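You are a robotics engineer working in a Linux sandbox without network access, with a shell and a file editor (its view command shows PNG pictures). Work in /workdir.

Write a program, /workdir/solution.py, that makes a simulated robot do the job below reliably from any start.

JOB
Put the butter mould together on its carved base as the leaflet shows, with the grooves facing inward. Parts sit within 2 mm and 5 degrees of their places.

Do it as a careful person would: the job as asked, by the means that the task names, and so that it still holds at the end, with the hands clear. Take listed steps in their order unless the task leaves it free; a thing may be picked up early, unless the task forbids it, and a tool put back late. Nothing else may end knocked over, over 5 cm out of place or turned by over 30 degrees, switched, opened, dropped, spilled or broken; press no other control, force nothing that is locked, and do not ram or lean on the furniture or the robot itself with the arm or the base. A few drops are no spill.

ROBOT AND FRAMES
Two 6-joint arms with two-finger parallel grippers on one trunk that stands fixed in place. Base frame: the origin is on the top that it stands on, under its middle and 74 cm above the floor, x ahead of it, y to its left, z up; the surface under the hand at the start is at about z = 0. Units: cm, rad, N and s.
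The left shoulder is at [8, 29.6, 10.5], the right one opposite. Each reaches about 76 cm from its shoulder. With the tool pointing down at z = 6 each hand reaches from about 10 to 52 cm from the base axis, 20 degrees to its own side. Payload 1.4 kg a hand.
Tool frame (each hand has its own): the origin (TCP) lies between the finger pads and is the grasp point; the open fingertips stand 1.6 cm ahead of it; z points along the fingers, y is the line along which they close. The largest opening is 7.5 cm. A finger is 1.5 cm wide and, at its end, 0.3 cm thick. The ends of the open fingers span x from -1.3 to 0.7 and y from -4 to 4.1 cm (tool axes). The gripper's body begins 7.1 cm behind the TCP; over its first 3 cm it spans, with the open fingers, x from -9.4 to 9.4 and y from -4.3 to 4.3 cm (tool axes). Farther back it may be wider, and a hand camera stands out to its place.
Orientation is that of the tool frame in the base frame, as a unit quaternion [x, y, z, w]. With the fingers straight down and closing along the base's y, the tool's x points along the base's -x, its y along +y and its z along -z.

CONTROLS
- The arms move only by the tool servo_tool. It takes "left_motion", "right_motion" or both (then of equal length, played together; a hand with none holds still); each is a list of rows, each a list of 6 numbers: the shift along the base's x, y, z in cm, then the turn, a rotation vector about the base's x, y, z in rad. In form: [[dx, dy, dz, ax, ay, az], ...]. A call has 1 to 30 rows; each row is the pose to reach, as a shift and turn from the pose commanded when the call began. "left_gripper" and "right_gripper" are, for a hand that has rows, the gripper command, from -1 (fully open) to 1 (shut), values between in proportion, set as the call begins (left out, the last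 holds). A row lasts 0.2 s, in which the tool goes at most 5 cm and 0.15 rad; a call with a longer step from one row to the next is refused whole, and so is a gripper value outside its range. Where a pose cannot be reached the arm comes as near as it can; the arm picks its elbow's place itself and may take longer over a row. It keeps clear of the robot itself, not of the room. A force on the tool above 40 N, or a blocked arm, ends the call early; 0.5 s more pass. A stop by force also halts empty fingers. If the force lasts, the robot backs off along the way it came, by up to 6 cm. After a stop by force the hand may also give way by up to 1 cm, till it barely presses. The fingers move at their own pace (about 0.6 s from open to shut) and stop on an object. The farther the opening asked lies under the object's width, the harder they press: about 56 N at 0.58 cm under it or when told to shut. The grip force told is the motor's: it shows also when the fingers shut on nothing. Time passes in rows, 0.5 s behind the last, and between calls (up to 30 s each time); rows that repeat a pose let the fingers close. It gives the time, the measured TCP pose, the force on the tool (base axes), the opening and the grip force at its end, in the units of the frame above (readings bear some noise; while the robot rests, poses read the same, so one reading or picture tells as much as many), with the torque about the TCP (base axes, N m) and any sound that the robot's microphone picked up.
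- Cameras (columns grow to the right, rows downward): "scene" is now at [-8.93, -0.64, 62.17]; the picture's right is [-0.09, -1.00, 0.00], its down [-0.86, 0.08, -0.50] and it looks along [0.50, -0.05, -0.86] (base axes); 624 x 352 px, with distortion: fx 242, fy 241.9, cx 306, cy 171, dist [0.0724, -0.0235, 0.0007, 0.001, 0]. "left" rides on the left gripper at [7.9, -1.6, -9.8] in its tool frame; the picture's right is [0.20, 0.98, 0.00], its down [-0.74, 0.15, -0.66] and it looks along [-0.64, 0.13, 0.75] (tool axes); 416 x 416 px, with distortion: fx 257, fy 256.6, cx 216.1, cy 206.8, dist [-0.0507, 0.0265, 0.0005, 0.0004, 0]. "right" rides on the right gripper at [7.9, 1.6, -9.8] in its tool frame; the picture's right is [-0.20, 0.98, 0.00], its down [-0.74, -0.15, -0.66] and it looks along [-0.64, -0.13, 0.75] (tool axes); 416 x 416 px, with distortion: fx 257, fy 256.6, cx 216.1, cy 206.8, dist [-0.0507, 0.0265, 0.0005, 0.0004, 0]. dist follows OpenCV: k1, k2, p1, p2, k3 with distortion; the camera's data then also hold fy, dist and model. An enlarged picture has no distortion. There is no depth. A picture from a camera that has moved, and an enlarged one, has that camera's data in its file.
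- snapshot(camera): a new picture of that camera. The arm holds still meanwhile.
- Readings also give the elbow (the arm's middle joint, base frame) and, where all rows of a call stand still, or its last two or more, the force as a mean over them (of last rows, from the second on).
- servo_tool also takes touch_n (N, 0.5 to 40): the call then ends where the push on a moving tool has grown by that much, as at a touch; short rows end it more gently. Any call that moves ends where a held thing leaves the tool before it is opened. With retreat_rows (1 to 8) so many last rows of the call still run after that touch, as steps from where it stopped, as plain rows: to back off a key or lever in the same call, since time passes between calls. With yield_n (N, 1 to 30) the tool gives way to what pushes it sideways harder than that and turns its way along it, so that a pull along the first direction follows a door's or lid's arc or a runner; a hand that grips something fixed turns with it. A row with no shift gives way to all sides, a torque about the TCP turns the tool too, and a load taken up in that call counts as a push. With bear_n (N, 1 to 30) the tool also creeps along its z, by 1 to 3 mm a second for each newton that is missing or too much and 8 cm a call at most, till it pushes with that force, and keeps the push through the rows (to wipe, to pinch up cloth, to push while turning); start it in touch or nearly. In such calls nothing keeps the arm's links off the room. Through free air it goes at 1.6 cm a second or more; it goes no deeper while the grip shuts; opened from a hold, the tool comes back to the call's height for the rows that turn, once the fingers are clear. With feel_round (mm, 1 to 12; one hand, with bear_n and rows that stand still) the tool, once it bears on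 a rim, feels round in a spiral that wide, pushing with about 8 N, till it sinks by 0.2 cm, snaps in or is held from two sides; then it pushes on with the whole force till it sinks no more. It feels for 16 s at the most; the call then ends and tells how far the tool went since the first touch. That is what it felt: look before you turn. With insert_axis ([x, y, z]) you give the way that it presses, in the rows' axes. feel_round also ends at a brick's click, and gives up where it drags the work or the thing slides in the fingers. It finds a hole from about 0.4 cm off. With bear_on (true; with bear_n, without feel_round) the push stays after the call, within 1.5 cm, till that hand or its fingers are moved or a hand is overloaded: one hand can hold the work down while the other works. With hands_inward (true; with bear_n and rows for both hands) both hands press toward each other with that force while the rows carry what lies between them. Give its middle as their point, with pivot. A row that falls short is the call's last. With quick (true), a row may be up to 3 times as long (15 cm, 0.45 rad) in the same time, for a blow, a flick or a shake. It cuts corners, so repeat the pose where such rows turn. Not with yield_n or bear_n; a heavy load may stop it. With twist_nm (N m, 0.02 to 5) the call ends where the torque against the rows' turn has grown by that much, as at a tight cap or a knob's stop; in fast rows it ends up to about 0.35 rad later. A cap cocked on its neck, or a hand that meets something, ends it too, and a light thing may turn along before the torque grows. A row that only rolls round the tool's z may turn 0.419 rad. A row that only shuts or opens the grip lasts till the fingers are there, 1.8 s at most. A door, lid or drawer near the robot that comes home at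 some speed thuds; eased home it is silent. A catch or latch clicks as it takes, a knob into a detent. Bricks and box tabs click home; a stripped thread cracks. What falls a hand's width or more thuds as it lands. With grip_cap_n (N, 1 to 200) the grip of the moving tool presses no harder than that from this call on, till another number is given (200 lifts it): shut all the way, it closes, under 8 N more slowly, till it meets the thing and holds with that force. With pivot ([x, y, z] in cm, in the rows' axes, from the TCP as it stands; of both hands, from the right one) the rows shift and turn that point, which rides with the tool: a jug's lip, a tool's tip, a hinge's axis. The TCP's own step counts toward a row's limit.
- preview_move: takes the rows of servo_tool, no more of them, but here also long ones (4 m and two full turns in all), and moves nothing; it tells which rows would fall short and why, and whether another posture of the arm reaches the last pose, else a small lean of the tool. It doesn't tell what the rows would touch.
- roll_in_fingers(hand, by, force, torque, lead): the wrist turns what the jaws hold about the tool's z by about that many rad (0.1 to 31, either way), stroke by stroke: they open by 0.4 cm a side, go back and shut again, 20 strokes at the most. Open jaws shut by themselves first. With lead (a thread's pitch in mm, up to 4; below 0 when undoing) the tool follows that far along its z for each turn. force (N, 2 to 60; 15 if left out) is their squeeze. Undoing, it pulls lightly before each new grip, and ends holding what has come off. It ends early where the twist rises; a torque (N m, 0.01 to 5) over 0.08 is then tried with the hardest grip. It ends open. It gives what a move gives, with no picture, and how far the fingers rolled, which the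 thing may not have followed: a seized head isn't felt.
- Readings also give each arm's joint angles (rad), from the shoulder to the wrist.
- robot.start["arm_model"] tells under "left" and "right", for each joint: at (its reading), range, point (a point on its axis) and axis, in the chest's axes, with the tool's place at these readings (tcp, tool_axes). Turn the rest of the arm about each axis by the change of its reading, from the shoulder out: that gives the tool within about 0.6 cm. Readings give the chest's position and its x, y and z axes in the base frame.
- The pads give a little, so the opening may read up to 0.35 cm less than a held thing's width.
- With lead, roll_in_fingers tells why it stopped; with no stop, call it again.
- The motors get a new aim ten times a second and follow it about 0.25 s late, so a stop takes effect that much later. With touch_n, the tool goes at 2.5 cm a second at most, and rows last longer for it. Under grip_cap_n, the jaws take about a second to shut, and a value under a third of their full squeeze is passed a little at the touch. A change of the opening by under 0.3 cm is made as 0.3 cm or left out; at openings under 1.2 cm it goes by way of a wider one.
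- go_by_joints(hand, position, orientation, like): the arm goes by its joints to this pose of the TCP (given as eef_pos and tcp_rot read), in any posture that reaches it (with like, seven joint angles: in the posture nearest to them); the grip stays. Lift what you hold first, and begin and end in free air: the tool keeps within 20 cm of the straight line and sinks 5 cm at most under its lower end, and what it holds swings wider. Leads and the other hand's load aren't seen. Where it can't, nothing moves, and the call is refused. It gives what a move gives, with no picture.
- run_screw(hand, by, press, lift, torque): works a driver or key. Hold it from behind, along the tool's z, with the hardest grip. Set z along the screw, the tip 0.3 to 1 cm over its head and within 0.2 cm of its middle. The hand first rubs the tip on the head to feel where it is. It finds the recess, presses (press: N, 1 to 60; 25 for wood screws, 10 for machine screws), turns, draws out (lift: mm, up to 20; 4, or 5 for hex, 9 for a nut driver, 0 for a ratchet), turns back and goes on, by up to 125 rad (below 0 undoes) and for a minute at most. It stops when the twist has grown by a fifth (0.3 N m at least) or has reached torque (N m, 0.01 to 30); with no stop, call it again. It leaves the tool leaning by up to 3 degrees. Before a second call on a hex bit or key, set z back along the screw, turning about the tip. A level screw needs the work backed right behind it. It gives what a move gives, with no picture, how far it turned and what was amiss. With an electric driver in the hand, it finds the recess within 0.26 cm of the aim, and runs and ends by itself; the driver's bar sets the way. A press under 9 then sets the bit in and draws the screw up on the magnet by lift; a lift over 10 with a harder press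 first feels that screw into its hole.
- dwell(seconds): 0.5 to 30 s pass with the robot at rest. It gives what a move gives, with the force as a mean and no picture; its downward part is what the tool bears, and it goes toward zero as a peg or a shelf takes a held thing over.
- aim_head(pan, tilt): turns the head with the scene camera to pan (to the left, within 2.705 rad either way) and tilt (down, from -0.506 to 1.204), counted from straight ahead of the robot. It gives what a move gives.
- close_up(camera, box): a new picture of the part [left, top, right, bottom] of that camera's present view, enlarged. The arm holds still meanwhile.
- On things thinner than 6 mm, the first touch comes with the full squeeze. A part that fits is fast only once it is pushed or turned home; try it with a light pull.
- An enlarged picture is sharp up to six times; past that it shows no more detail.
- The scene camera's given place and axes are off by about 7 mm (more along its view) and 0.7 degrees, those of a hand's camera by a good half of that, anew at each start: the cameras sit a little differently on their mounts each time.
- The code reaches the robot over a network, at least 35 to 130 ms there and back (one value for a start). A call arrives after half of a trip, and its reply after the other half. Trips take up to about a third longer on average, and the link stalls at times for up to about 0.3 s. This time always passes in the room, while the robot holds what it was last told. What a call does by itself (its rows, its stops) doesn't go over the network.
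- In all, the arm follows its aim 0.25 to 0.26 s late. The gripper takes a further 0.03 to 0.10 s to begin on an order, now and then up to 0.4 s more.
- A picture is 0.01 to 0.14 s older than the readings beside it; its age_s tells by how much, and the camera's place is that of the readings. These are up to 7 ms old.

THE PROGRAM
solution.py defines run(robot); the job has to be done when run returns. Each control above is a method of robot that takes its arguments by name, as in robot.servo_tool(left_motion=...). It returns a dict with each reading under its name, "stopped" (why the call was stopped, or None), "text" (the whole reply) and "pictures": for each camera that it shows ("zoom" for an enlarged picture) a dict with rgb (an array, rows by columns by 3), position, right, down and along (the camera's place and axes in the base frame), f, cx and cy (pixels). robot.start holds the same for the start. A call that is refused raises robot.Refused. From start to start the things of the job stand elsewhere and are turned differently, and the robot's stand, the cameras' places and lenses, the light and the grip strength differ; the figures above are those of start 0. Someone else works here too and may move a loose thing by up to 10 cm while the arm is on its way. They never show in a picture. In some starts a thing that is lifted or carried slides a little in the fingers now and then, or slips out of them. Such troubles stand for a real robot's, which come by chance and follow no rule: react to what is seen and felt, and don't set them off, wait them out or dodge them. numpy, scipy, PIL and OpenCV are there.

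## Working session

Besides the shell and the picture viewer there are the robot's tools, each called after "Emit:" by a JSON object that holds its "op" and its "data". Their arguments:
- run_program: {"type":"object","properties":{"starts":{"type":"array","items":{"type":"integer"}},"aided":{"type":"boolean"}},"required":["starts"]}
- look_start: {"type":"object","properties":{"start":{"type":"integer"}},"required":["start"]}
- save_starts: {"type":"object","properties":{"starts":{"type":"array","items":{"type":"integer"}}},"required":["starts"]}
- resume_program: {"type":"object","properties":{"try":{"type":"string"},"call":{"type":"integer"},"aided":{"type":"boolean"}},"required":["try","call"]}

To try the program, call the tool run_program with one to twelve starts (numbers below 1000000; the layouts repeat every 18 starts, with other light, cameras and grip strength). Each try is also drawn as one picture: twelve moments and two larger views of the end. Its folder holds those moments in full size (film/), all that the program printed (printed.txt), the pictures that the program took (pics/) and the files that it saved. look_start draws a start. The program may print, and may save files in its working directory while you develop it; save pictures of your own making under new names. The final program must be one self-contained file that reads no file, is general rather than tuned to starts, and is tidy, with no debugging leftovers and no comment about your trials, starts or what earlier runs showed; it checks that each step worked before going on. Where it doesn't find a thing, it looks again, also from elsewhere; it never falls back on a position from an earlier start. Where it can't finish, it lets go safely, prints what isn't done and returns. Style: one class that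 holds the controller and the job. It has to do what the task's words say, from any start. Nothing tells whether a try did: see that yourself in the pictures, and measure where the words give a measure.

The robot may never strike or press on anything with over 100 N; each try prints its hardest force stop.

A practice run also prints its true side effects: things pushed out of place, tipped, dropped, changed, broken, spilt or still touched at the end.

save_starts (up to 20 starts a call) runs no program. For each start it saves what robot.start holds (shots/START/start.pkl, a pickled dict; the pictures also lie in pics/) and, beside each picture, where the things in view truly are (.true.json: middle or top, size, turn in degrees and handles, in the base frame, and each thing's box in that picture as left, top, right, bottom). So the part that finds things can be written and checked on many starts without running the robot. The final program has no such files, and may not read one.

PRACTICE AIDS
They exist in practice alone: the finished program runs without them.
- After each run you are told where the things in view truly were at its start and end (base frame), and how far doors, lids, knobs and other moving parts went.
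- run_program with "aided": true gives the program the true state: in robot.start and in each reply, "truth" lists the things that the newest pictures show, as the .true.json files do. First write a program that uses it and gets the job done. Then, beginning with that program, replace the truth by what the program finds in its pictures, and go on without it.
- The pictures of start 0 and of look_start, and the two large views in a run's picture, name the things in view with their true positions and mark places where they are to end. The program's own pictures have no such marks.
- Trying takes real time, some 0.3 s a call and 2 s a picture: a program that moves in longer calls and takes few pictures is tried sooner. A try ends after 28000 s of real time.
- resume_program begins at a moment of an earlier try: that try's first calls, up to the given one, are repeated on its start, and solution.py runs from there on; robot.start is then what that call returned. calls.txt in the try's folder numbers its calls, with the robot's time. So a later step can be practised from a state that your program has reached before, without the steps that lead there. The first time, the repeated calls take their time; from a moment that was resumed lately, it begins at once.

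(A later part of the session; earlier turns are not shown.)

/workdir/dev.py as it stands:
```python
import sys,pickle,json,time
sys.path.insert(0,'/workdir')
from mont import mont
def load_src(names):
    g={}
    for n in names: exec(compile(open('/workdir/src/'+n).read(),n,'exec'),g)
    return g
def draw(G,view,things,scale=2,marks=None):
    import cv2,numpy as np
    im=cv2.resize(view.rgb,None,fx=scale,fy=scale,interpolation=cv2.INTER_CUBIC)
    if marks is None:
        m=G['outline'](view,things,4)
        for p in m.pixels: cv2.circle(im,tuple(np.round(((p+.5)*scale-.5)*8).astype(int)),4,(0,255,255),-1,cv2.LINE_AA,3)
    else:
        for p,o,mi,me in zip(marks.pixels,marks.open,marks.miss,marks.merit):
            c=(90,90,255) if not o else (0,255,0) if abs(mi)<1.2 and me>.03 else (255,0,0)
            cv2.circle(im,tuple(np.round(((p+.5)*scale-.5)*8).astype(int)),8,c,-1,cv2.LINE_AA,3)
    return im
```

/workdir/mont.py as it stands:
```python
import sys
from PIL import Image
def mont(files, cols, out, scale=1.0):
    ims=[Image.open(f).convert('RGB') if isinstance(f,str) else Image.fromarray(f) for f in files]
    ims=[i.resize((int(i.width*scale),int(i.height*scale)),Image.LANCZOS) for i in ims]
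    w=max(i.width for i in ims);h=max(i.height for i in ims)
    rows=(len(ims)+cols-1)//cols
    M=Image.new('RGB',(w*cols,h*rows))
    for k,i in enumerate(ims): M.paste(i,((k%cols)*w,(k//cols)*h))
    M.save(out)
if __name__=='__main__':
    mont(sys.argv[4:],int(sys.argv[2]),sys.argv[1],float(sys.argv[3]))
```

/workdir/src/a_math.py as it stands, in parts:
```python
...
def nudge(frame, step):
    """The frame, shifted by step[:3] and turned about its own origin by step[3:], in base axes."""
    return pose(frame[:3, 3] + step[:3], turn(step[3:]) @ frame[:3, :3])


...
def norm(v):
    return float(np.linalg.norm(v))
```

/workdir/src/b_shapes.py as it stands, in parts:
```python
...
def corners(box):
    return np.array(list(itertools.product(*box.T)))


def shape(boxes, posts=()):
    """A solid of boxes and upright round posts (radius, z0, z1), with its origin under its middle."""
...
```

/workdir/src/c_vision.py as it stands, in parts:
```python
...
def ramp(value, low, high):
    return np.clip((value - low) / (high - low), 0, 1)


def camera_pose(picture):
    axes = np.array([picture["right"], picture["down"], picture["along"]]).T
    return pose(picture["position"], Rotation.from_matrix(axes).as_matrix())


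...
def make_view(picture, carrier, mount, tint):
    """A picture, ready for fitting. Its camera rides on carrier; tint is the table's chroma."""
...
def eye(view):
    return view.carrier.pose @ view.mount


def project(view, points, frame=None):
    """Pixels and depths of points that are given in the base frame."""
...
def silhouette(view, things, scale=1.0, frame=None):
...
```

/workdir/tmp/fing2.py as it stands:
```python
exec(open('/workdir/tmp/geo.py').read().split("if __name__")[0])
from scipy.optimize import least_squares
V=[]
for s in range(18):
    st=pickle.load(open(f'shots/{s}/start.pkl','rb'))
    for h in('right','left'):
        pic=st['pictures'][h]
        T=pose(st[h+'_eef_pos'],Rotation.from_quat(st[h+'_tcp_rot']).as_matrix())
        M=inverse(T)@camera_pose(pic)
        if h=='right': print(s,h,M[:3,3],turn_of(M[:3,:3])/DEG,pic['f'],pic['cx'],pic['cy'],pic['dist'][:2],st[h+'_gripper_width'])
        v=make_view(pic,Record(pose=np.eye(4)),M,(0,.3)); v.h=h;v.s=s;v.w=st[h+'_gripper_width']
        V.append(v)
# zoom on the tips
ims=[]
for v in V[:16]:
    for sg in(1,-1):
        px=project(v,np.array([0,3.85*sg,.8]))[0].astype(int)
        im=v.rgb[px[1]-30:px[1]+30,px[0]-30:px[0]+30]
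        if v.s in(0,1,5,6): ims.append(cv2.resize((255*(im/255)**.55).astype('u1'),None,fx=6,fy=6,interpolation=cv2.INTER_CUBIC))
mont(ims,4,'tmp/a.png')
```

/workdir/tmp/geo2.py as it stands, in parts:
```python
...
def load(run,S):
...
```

View /workdir/tmp/a.png

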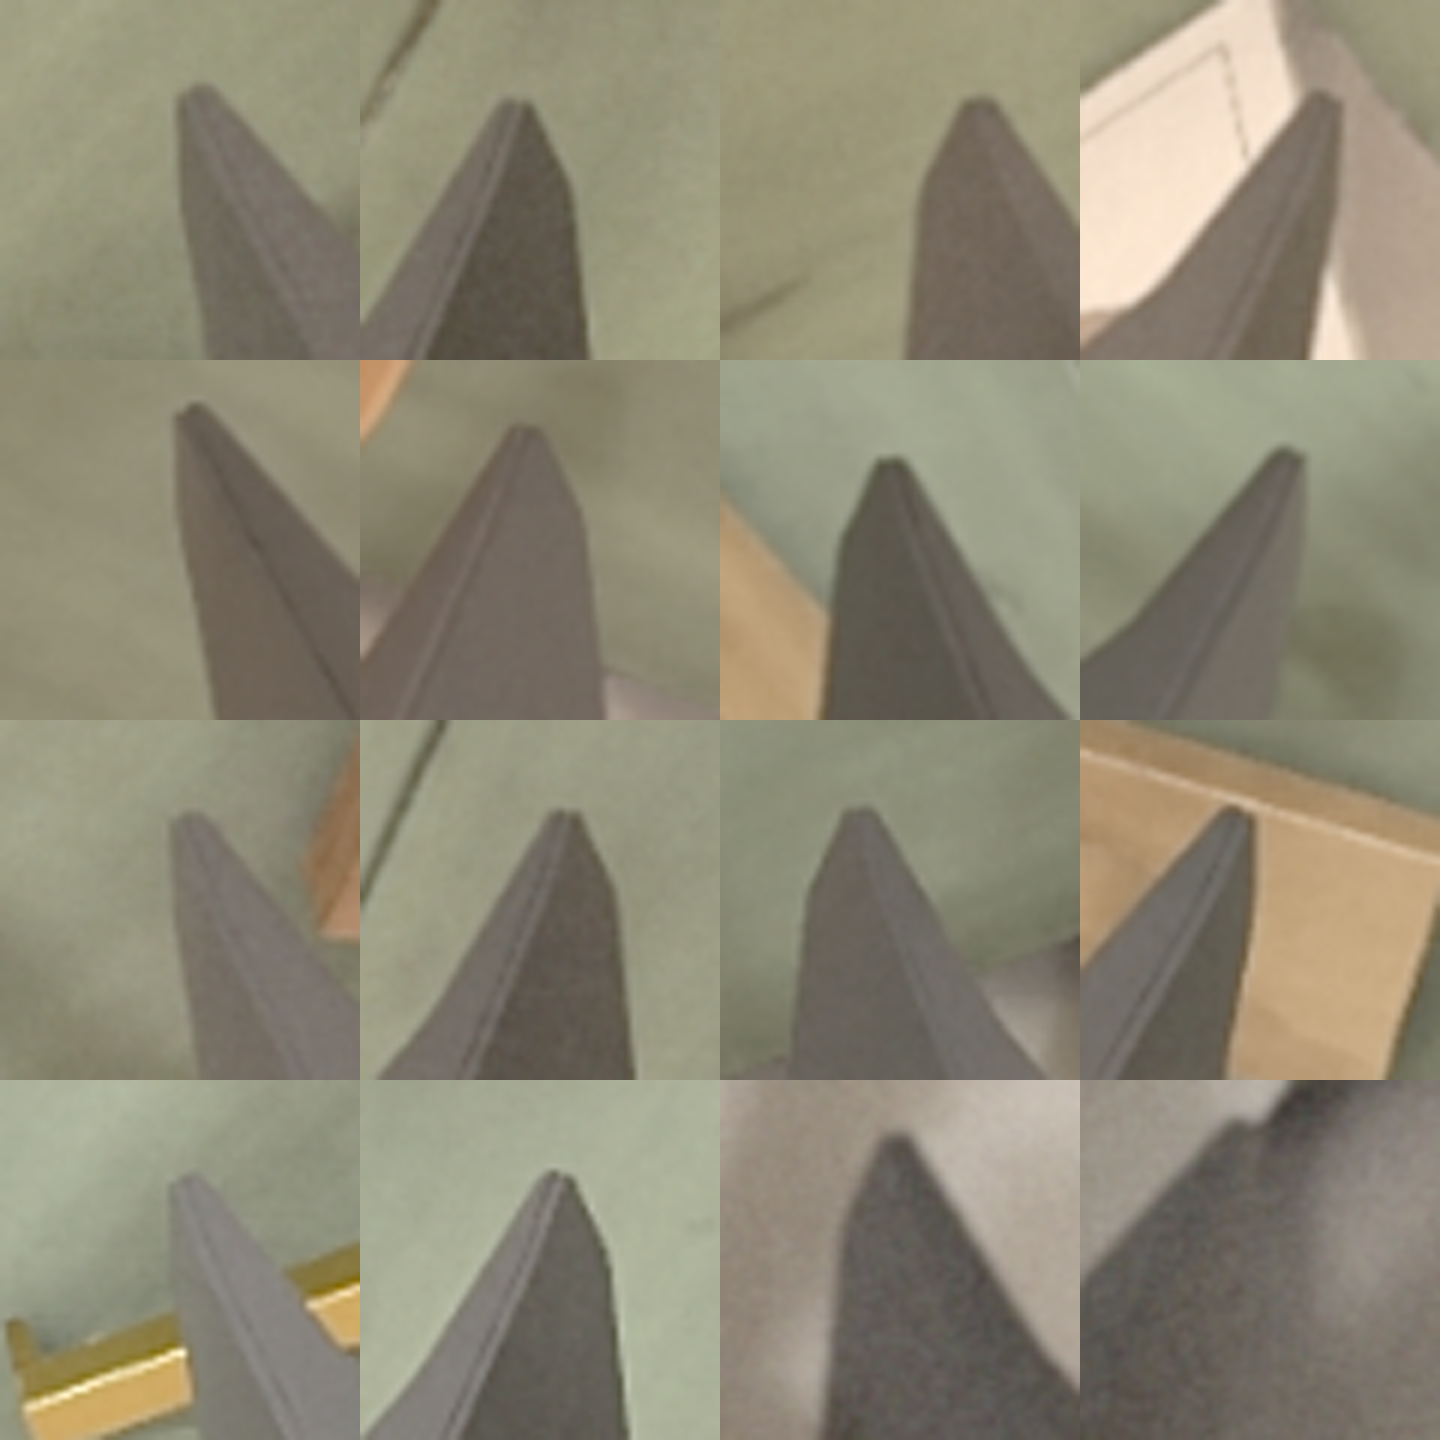

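```bash
cd /workdir && cat > tmp/fing3.py <<'E'
exec(open('/workdir/tmp/fing2.py').read().split("# zoom on")[0].replace("if h=='right': print","if 0: print"))
from scipy.optimize import least_squares
p0=np.array([-4.,-.9,1.6,.5,.25,.65,-.8,2.2,.5,.5,0,0]); sd=np.array([1,.5,.3,.3,.2,.3,.5,.5,.2,.3,.03,.03])
def poly(p): return np.array([(p[0],p[10],-3.5),(p[1],p[11],p[2]),(p[3],p[11],p[2]),(p[3],p[4],p[2]),(p[8],p[5],p[6]),(p[9],p[7],-4)])
SH=[np.linspace(.08,.8,14),np.linspace(.3,.7,3),np.array([.5]),np.linspace(.1,.85,8),np.linspace(.2,.8,8)]
def pts(p,w):
    P=poly(p); a=np.concatenate([P[i]+np.outer(s,P[i+1]-P[i]) for i,s in enumerate(SH)]); d=np.concatenate([np.outer(s*0+1,P[i+1]-P[i]) for i,s in enumerate(SH)])
    a=a+[0,w/2,0]
    return np.r_[a,a*[1,-1,1]],np.r_[d,-d*[1,-1,1]]
def find(v,p,m,reach):
    fr=nudge(v.mount,m); a,d=pts(p,v.w); px=project(v,a,fr)[0]; t=project(v,a+.01*d,fr)[0]-px; t/=np.linalg.norm(t,axis=1,keepdims=True); n=t[:,::-1]*[1,-1]
    off=np.arange(-reach-3,reach+3.01,.5); g=(px[:,None]+n[:,None]*off[:,None]).astype('f4')
    pr=cv2.remap(v.L,g[...,0],g[...,1],cv2.INTER_LINEAR,borderMode=cv2.BORDER_REPLICATE)
    taps=np.arange(-3,3.01,.5); k=taps*np.exp(-taps**2/1.6); k=(k/k[k>0].sum())[None].astype('f4')
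    c=cv2.filter2D(pr,-1,k); lev=cv2.blur(pr,(13,1))
    s=c/(lev+.004); s[:,:6]=-9; s[:,-6:]=-9
    j=s.argmax(1); r=np.arange(len(j))
    for _ in range(2): j=np.clip(j+np.array([c[r,j-1],c[r,j],c[r,j+1]]).argmax(0)-1,3,len(off)-4)
    o=off[j]+.25*np.clip((c[r,j+1]-c[r,j-1])/np.maximum(2*c[r,j]-c[r,j-1]-c[r,j+1],1e-6),-2,2)
    return px+n*o[:,None],n,ramp(s.max(1),.1,.4)
ms=np.array([.4,.4,.4,.006,.006,.006])
def resid(v,p,m,obs):
    px=project(v,pts(p,v.w)[0],nudge(v.mount,m))[0]
    return ((px-obs[0])*obs[1]).sum(1)*obs[2]
for v in V: v.L=np.ascontiguousarray(cv2.GaussianBlur(v.layers[...,0],(0,0),.5)); v.m=np.zeros(6)
p=p0.copy()
for it,reach in enumerate((14,10,6,4,3,2,2)):
    for v in V:
        v.obs=find(v,p,v.m,reach)
        f=lambda m: np.r_[(lambda r:np.sign(r)*np.sqrt(2*np.log1p((r/(reach*.3))**2/2)))(resid(v,p,m,v.obs)),m/ms]
        v.m=least_squares(f,v.m,x_scale=ms).x
        v.good=(np.abs(resid(v,p,v.m,v.obs))<.8)[v.obs[2]>.5].sum()/len(v.obs[2])
    if it>=2:
        U=[v for v in V if v.good>(.3 if it<4 else .6)]
        def F(x):
            return np.concatenate([(lambda r:np.sign(r)*np.sqrt(2*np.log1p((r/.5)**2/2)))(resid(v,x[:12],x[12+6*i:18+6*i],v.obs)) for i,v in enumerate(U)]+[(x[:12]-p0)/sd,(x[12:].reshape(-1,6)/ms).ravel()])
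        x=least_squares(F,np.r_[p,np.concatenate([v.m for v in U])],max_nfev=6,x_scale=np.r_[sd,np.tile(ms,len(U))]).x
        p=x[:12]
        for i,v in enumerate(U): v.m=x[12+6*i:18+6*i]
        print(len(U),poly(p).tolist().__repr__()[:0],p)
for v in V: print(v.s,v.h,round(v.good,2),v.m[:3],v.m[3:]/DEG,'cam',v.m[:3]@v.mount[:3,:3])
print(poly(p))
E
time python3 tmp/fing3.py
```

```text
36  [-4.549 -0.608  1.31   0.716  0.228  0.661 -1.275  1.677  0.739  0.812  0.1   -0.07 ]
36  [-4.557 -0.592  1.211  0.762  0.195  0.668 -1.41   1.695  0.749  0.798  0.108 -0.088]
36  [-4.553 -0.592  1.206  0.762  0.195  0.667 -1.406  1.696  0.749  0.796  0.107 -0.089]
36  [-4.555 -0.591  1.205  0.763  0.195  0.666 -1.406  1.696  0.749  0.795  0.108 -0.089]
36  [-4.554 -0.591  1.205  0.763  0.195  0.667 -1.407  1.696  0.749  0.795  0.108 -0.089]
0 right 0.9 [-0.303 -0.116  0.529] [ 0.071 -0.022 -0.088] cam [-0.053 -0.104  0.609]
0 left 0.99 [-0.19  -0.339  0.242] [-0.07   0.111  0.374] cam [-0.372 -0.07   0.259]
1 right 0.93 [-0.377 -0.18   0.148] [-0.277 -0.154  0.137] cam [-0.1    0.21   0.377]
1 left 0.97 [ 0.391  0.069 -0.458] [ 0.498 -0.089 -0.353] cam [ 0.148  0.022 -0.588]
2 right 0.97 [-0.296 -0.188  0.274] [-0.131 -0.094 -0.26 ] cam [-0.125  0.068  0.422]
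2 left 0.96 [-0.228 -0.194  0.202] [ 0.209 -0.164 -0.076] cam [-0.237  0.006  0.272]
3 right 0.99 [ 0.378 -0.174 -0.34 ] [-0.048  0.152  0.051] cam [-0.246 -0.029 -0.477]
3 left 0.88 [ 0.665  0.17  -0.894] [-0.041  0.27   0.273] cam [ 0.302  0.123 -1.079]
4 right 0.97 [ 0.113 -0.226 -0.003] [ 0.167 -0.25   0.257] cam [-0.244 -0.047 -0.045]
4 left 0.93 [-0.363  0.057  0.035] [-0.248  0.062  0.126] cam [-0.019  0.254  0.267]
5 right 0.94 [ 0.288 -0.133 -0.203] [ 0.34  -0.234 -0.187] cam [-0.189 -0.06  -0.321]
5 left 0.94 [ 0.225  0.39  -0.242] [-0.165  0.108 -0.033] cam [ 0.427  0.053 -0.276]
6 right 0.88 [ 0.23 -0.09 -0.12] [ 0.576 -0.199 -0.274] cam [-0.135 -0.077 -0.227]
6 left 0.76 [-0.283  0.38  -0.179] [ 0.381  0.118 -0.101] cam [0.315 0.384 0.098]
7 right 0.72 [-0.046  0.082 -0.373] [ 0.387  0.166 -0.283] cam [ 0.09   0.267 -0.262]
7 left 0.84 [ 0.117 -0.106 -0.538] [ 0.218  0.102 -0.238] cam [-0.079  0.251 -0.494]
8 right 0.82 [ 0.014 -0.025 -0.127] [-0.172 -0.179 -0.231] cam [-0.027  0.077 -0.101]
8 left 0.88 [ 0.677 -0.452 -0.5  ] [ 0.131  0.23  -0.171] cam [-0.304 -0.24  -0.873]
9 right 1.0 [-0.397 -0.674 -0.155] [ 0.19  -0.08  -0.032] cam [-0.579  0.498  0.227]
9 left 0.96 [0.178 0.268 0.18 ] [-0.256  0.068  0.027] cam [ 0.299 -0.208  0.057]
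10 right 0.93 [-0.07   0.12  -0.012] [-0.136  0.195 -0.037] cam [0.131 0.042 0.02 ]
10 left 1.0 [ 0.319 -0.047 -0.103] [-0.029  0.457  0.056] cam [ 0.018 -0.174 -0.29 ]
11 right 0.78 [-0.295 -0.104  0.475] [ 0.158 -0.003 -0.256] cam [-0.043 -0.078  0.562]
11 left 0.96 [-0.148  0.453  0.376] [ 0.342 -0.108  0.002] cam [ 0.412 -0.068  0.44 ]
12 right 0.88 [ 0.165  0.516 -0.518] [-0.508 -0.081 -0.114] cam [ 0.471  0.141 -0.566]
12 left 0.74 [-0.501 -0.096 -0.026] [-0.593 -0.172  0.341] cam [-0.196  0.372  0.291]
13 right 0.88 [-0.468  0.16   0.998] [-0.03  -0.136 -0.019] cam [ 0.25  -0.333  1.033]
13 left 0.91 [-0.285  0.697  0.159] [ 0.408 -0.198 -0.062] cam [0.623 0.213 0.397]
14 right 0.78 [-0.223 -0.271  0.262] [ 0.168  0.102 -0.191] cam [-0.22   0.035  0.377]
14 left 0.94 [-0.197 -0.002  0.11 ] [ 0.023 -0.064  0.058] cam [-0.042  0.073  0.209]
15 right 0.78 [-0.364  0.122  0.244] [-0.283  0.105  0.256] cam [0.193 0.091 0.402]
15 left 0.91 [ 0.074 -0.313 -0.361] [-0.01  -0.08   0.311] cam [-0.29   0.134 -0.362]
16 right 0.85 [-0.37   0.272  0.669] [-0.406 -0.085  0.219] cam [ 0.341 -0.207  0.706]
16 left 0.93 [ 0.426 -0.036 -0.359] [ 0.002 -0.108  0.1  ] cam [ 0.051 -0.084 -0.549]
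17 right 0.82 [-0.314 -0.23   0.429] [-0.054  0.033 -0.225] cam [-0.161 -0.014  0.556]
17 left 0.93 [-0.638  0.469  0.518] [-0.542  0.067  0.11 ] cam [0.33  0.204 0.863]
[[-4.554  0.108 -3.5  ]
 [-0.591 -0.089  1.205]
 [ 0.763 -0.089  1.205]
 [ 0.763  0.195  1.205]
 [ 0.749  0.667 -1.407]
 [ 0.795  1.696 -4.   ]]
real	0m29.013s
user	0m34.269s
sys	0m0.223s
```

```bash
cd /workdir
cat > src/a_math.py <<'E'
"""Assembles the butter mould in the leaflet's order: sides, end boards, ties, plunger.

Lengths are in cm, angles in rad, poses are 4 x 4 matrices. The parts are found by fitting
their known shapes to the pictures, and the same fit tells where each hand truly is.
"""
import itertools
from types import SimpleNamespace as Record

import cv2
import numpy as np
from scipy.optimize import least_squares
from scipy.sparse.csgraph import dijkstra
from scipy.spatial.transform import Rotation

DEG = np.pi / 180
X, Y, Z = np.eye(3)


# ---------------------------------------------------------------- poses

def turn(vector):
    return cv2.Rodrigues(np.asarray(vector, float))[0]


def turn_of(rotation):
    return Rotation.from_matrix(rotation).as_rotvec()


def pose(place=(0, 0, 0), rotation=None):
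    out = np.eye(4)
    out[:3, 3] = place
    if rotation is not None:
        out[:3, :3] = rotation
    return out


def flat_pose(x, y, z, yaw):
    return pose((x, y, z), turn(Z * yaw))


def swing(point, vector):
    """The motion that turns by the rotation vector about the point."""
    return pose(point, turn(vector)) @ pose(-np.asarray(point, float))


def inverse(frame):
    return np.linalg.inv(frame)


def carry(frame, points):
    return np.asarray(points, float) @ frame[:3, :3].T + frame[:3, 3]


def nudge(frame, step):
    """The frame, shifted by step[:3] and turned about its own origin by step[3:], in base axes."""
    return pose(frame[:3, 3] + step[:3], turn(step[3:]) @ frame[:3, :3])


def gap(goal, frame):
    """The step that nudges frame onto goal."""
    return np.r_[goal[:3, 3] - frame[:3, 3], turn_of(goal[:3, :3] @ frame[:3, :3].T)]


def blend(first, second, share):
    return nudge(first, gap(second, first) * share)


def lifted(frame, height):
    return pose(Z * height) @ frame


def lever(arm):
    """The matrix that turns a step of a body into the step of its point at that offset."""
    out = np.eye(6)
    out[:3, 3:] = np.cross(arm, np.eye(3))
    return out


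def norm(v):
    return float(np.linalg.norm(v))


def unit(v):
    return v / (np.linalg.norm(v, axis=-1, keepdims=True) + 1e-12)
E
cat > src/d_arm.py <<'E'


# ---------------------------------------------------------------- arms

SHOULDERS = {"left": (6, 30, 10.5), "right": (6, -30, 10.5)}
LOW = np.array([-2.55, -1.536, -1.536, -1.536, -1.536, -2.06])
HIGH = np.array([2.55, 2.06, 1.483, 1.536, 1.536, 2.06])
AXES = [2, 1, 1, 1, 2, 0]
OFFSETS = [(0, 0, 0), (2, 0, 0), (0, 0, 26.4), (24.5, 0, 6), (7.4, 0, 0), (0, 0, 0)]
FLANGE = pose((16.63, 0, -4.4), [[0, 0, 1], [0, 1, 0], [-1, 0, 0]])
DOWN = np.diag([-1.0, 1.0, -1.0])
SWEEP = np.array([40, 40, 35, 20, 18, 9])
FULL_OPENING = 7.5
TIP = np.array([0.1, 0, 1.3])
FINGER = np.array([(-4.55, 0.11, -3.5), (-0.59, -0.09, 1.2), (0.76, -0.09, 1.2),
                   (0.76, 0.2, 1.2), (0.75, 0.67, -1.41), (0.8, 1.7, -4.0)])
FOOT = shape([(-4, 4, -10.5, 10.5, -10.5, -9), (-5, 5, -5, 5, -10.5, 4)])
LIMBS = {1: shape([(-4, 4, -4.5, 4.5, -3, 31)]),
         2: shape([(-4, 8, -4, 4, -4, 9.5), (6, 26, -3.2, 3.2, 2.8, 9.2)]),
         3: shape([(-3.5, 11, -3.7, 3.7, -3.5, 8)]),
         6: shape([(-7.6, -1.2, -3.2, 3.2, -19, -10), (-9.4, 0.8, -4.3, 4.3, -10, -5.6),
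                   (0, 10.2, -3.3, 3.3, -12.4, -9.2)])}
PAWS = shape([(-5, 0.8, -5.5, 5.5, -5.6, 1.4)])


def chain(root, angles):
    """The frames of an arm's six links and of its tool, for any number of postures."""
    frames, frame = [], root
    for axis, offset, angle in zip(AXES, OFFSETS, np.moveaxis(np.asarray(angles, float), -1, 0)):
        joint = np.tile(pose(offset), angle.shape + (1, 1))
        a, b = (axis + 1) % 3, (axis + 2) % 3
        joint[..., a, a] = joint[..., b, b] = np.cos(angle)
        joint[..., b, a], joint[..., a, b] = np.sin(angle), -np.sin(angle)
        frame = frame @ joint
        frames.append(frame)
    return np.stack(frames + [frame @ FLANGE], -3)


def posture(root, tools):
    """The joint angles that bring the tool to the poses; NaN where the arm is too short."""
    wrist = inverse(root) @ tools @ inverse(FLANGE)
    x, y, z = np.moveaxis(wrist[..., :3, 3], -1, 0)
    yaw = np.arctan2(y, x)
    cos, sin = np.cos(yaw)[..., None], np.sin(yaw)[..., None]
    outward = cos * wrist[..., 0, :3] + sin * wrist[..., 1, :3]
    sideways = cos * wrist[..., 1, :3] - sin * wrist[..., 0, :3]
    pitch = np.arctan2(-wrist[..., 2, 0], outward[..., 0])
    reach, rise = np.hypot(x, y) - 2 - 7.4 * np.cos(pitch), z + 7.4 * np.sin(pitch)
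    span = np.hypot(reach, rise)
    with np.errstate(invalid="ignore"):
        upper = np.arctan2(rise, reach) + np.arccos((26.4 ** 2 + span ** 2 - 24.5 ** 2 - 6 ** 2) / (52.8 * span))
    fore = np.arctan2(6, 24.5) - np.arctan2(rise - 26.4 * np.sin(upper), reach - 26.4 * np.cos(upper))
    return np.stack([yaw, np.pi / 2 - upper, fore + upper - np.pi / 2, pitch - fore,
                     np.arcsin(np.clip(sideways[..., 0], -1, 1)),
                     np.arctan2(-sideways[..., 2], sideways[..., 1])], -1)


def leeway(angles):
    """How far the postures stay from the joints' limits and from a stretched elbow."""
    free = np.minimum(angles - LOW, HIGH - angles).min(-1)
    return np.nan_to_num(np.minimum(free, (angles[..., 2] + 1.1) / 2), nan=-1.0)


def balls(solid, margin):
    """Spheres (x, y, z, radius) that fill the solid's boxes and mark their corners."""
    out = []
    for box in solid.boxes:
        radius = (box[1] - box[0]).min() / 2
        counts = np.ceil((box[1] - box[0]) / max(2 * radius, 1.5) + 0.5).astype(int)
        lines = [np.unique(np.linspace(a + radius, b - radius, n).round(3)) for a, b, n in zip(*box, counts)]
        out += [(*centre, radius + margin) for centre in itertools.product(*lines)]
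        out += [(*corner, margin / 2) for corner in corners(box)]
    return np.array(out)


def finger_balls(opening):
    levels = [(TIP[2], -0.65, 0.3, 0.02), (0.5, -1.2, 0.42, 0.1), (-0.4, -2, 0.55, 0.2), (-1.4, -2.8, 0.75, 0.3),
              (-2.7, -3.9, 1.25, 0.4), (-4, -5, 1.8, 0.5), (-5.6, -9.3, 2.3, 0.5)]
    out = []
    for (z, back, thickness, margin), side in itertools.product(levels, (1, -1)):
        for x in np.linspace(back, 0.8, min(5, int(2.5 - back))):
            out.append((x, side * (opening / 2 + thickness), z, margin))
            if z > -2:
                out.append((x, side * opening / 2, z, min(margin, 0.15)))
    return np.array(out)


LIMB_BALLS = {index: balls(solid, 1.0) for index, solid in LIMBS.items()}


def box_distance(points, boxes):
    beyond = np.maximum(boxes[..., 0, :] - points, points - boxes[..., 1, :])
    return np.sqrt((np.maximum(beyond, 0) ** 2).sum(-1)) + np.minimum(beyond.max(-1), 0)


def clearance(frames, spheres, things, ground=True):
    """For each frame, the free distance (up to 5 cm) between the spheres that it carries and the things."""
    points = spheres[:, :3] @ frames[:, :3, :3].transpose(0, 2, 1) + frames[:, None, :3, 3]
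    radii = spheres[:, 3]
    least = np.minimum((points[..., 2] - radii).min(1), 5.0) if ground else np.full(len(frames), 5.0)
    middle = spheres[:, :3].mean(0)
    extent = (np.linalg.norm(spheres[:, :3] - middle, axis=1) + radii).max()
    middles = frames[:, :3, :3] @ middle + frames[:, :3, 3]
    for thing in things:
        into = inverse(thing.pose)
        near = np.flatnonzero(box_distance(carry(into, middles), thing.shape.bounds) - extent < least)
        if len(near):
            local = carry(into, points[near])
            free = box_distance(local, thing.shape.bounds) - radii
            rows, columns = np.nonzero(free < least[near, None])
            free[rows, columns] = box_distance(local[rows, columns, None], thing.shape.boxes).min(1) - radii[columns]
            least[near] = np.minimum(least[near], free.min(1))
    return least
E
cat > tmp/t_arm.py <<'E'
import sys; sys.path.insert(0,'/workdir')
from dev import *
G=load_src(['a_math.py','b_shapes.py','c_vision.py','d_arm.py']); globals().update(G)
np.set_printoptions(precision=3,suppress=True,linewidth=170)
print({k:len(v) for k,v in LIMB_BALLS.items()},len(finger_balls(3)))
q=np.random.uniform(-1,1,(5,6)); r=pose(SHOULDERS['left']); print(posture(r,chain(r,q)[:,6])-q)
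print(lever(np.array([1.,2,3]))@np.array([0,0,0,0,0,1.]),np.cross([0,0,1],[1,2,3]))
ims=[]
POLE=shape([(-5,5,-5,5,0,9)]); MAST=shape([(-2.5,2.5,-2.5,2.5,0,50)])
for s in (0,3,6,7,9,15):
    st=pickle.load(open(f'shots/{s}/start.pkl','rb')); pic=st['pictures']['scene']
    v=make_view(pic,Record(pose=np.eye(4)),camera_pose(pic),(0,.3))
    im=cv2.resize(v.rgb,None,fx=1.5,fy=1.5)
    th=[Record(shape=POLE,pose=np.eye(4)),Record(shape=MAST,pose=pose((0,0,5),turn(Y*-.27)))]
    for h in('left','right'):
        T=pose(st[h+'_eef_pos'],Rotation.from_quat(st[h+'_tcp_rot']).as_matrix()); r=pose(SHOULDERS[h])
        F=chain(r,posture(r,T))
        th+=[Record(shape=FOOT,pose=r),Record(shape=PAWS,pose=F[6])]+[Record(shape=x,pose=F[i]) for i,x in LIMBS.items()]
    for t in th:
        c,_=cv2.findContours(silhouette(v,[t],1.5),cv2.RETR_LIST,cv2.CHAIN_APPROX_NONE); cv2.drawContours(im,c,-1,(0,255,255),1)
    ims.append(im)
mont(ims,2,'tmp/a.png')
E
python3 tmp/t_arm.py
```

```text
{1: 18, 2: 26, 3: 17, 6: 47} 90
[[ 0. -0.  0.  0.  0.  0.]
 [ 0. -0.  0.  0. -0.  0.]
 [-0. -0.  0. -0.  0.  0.]
 [-0. -0.  0. -0.  0. -0.]
 [ 0.  0.  0.  0.  0. -0.]]
[-2.  1.  0.  0.  0.  1.] [-2  1  0]
```

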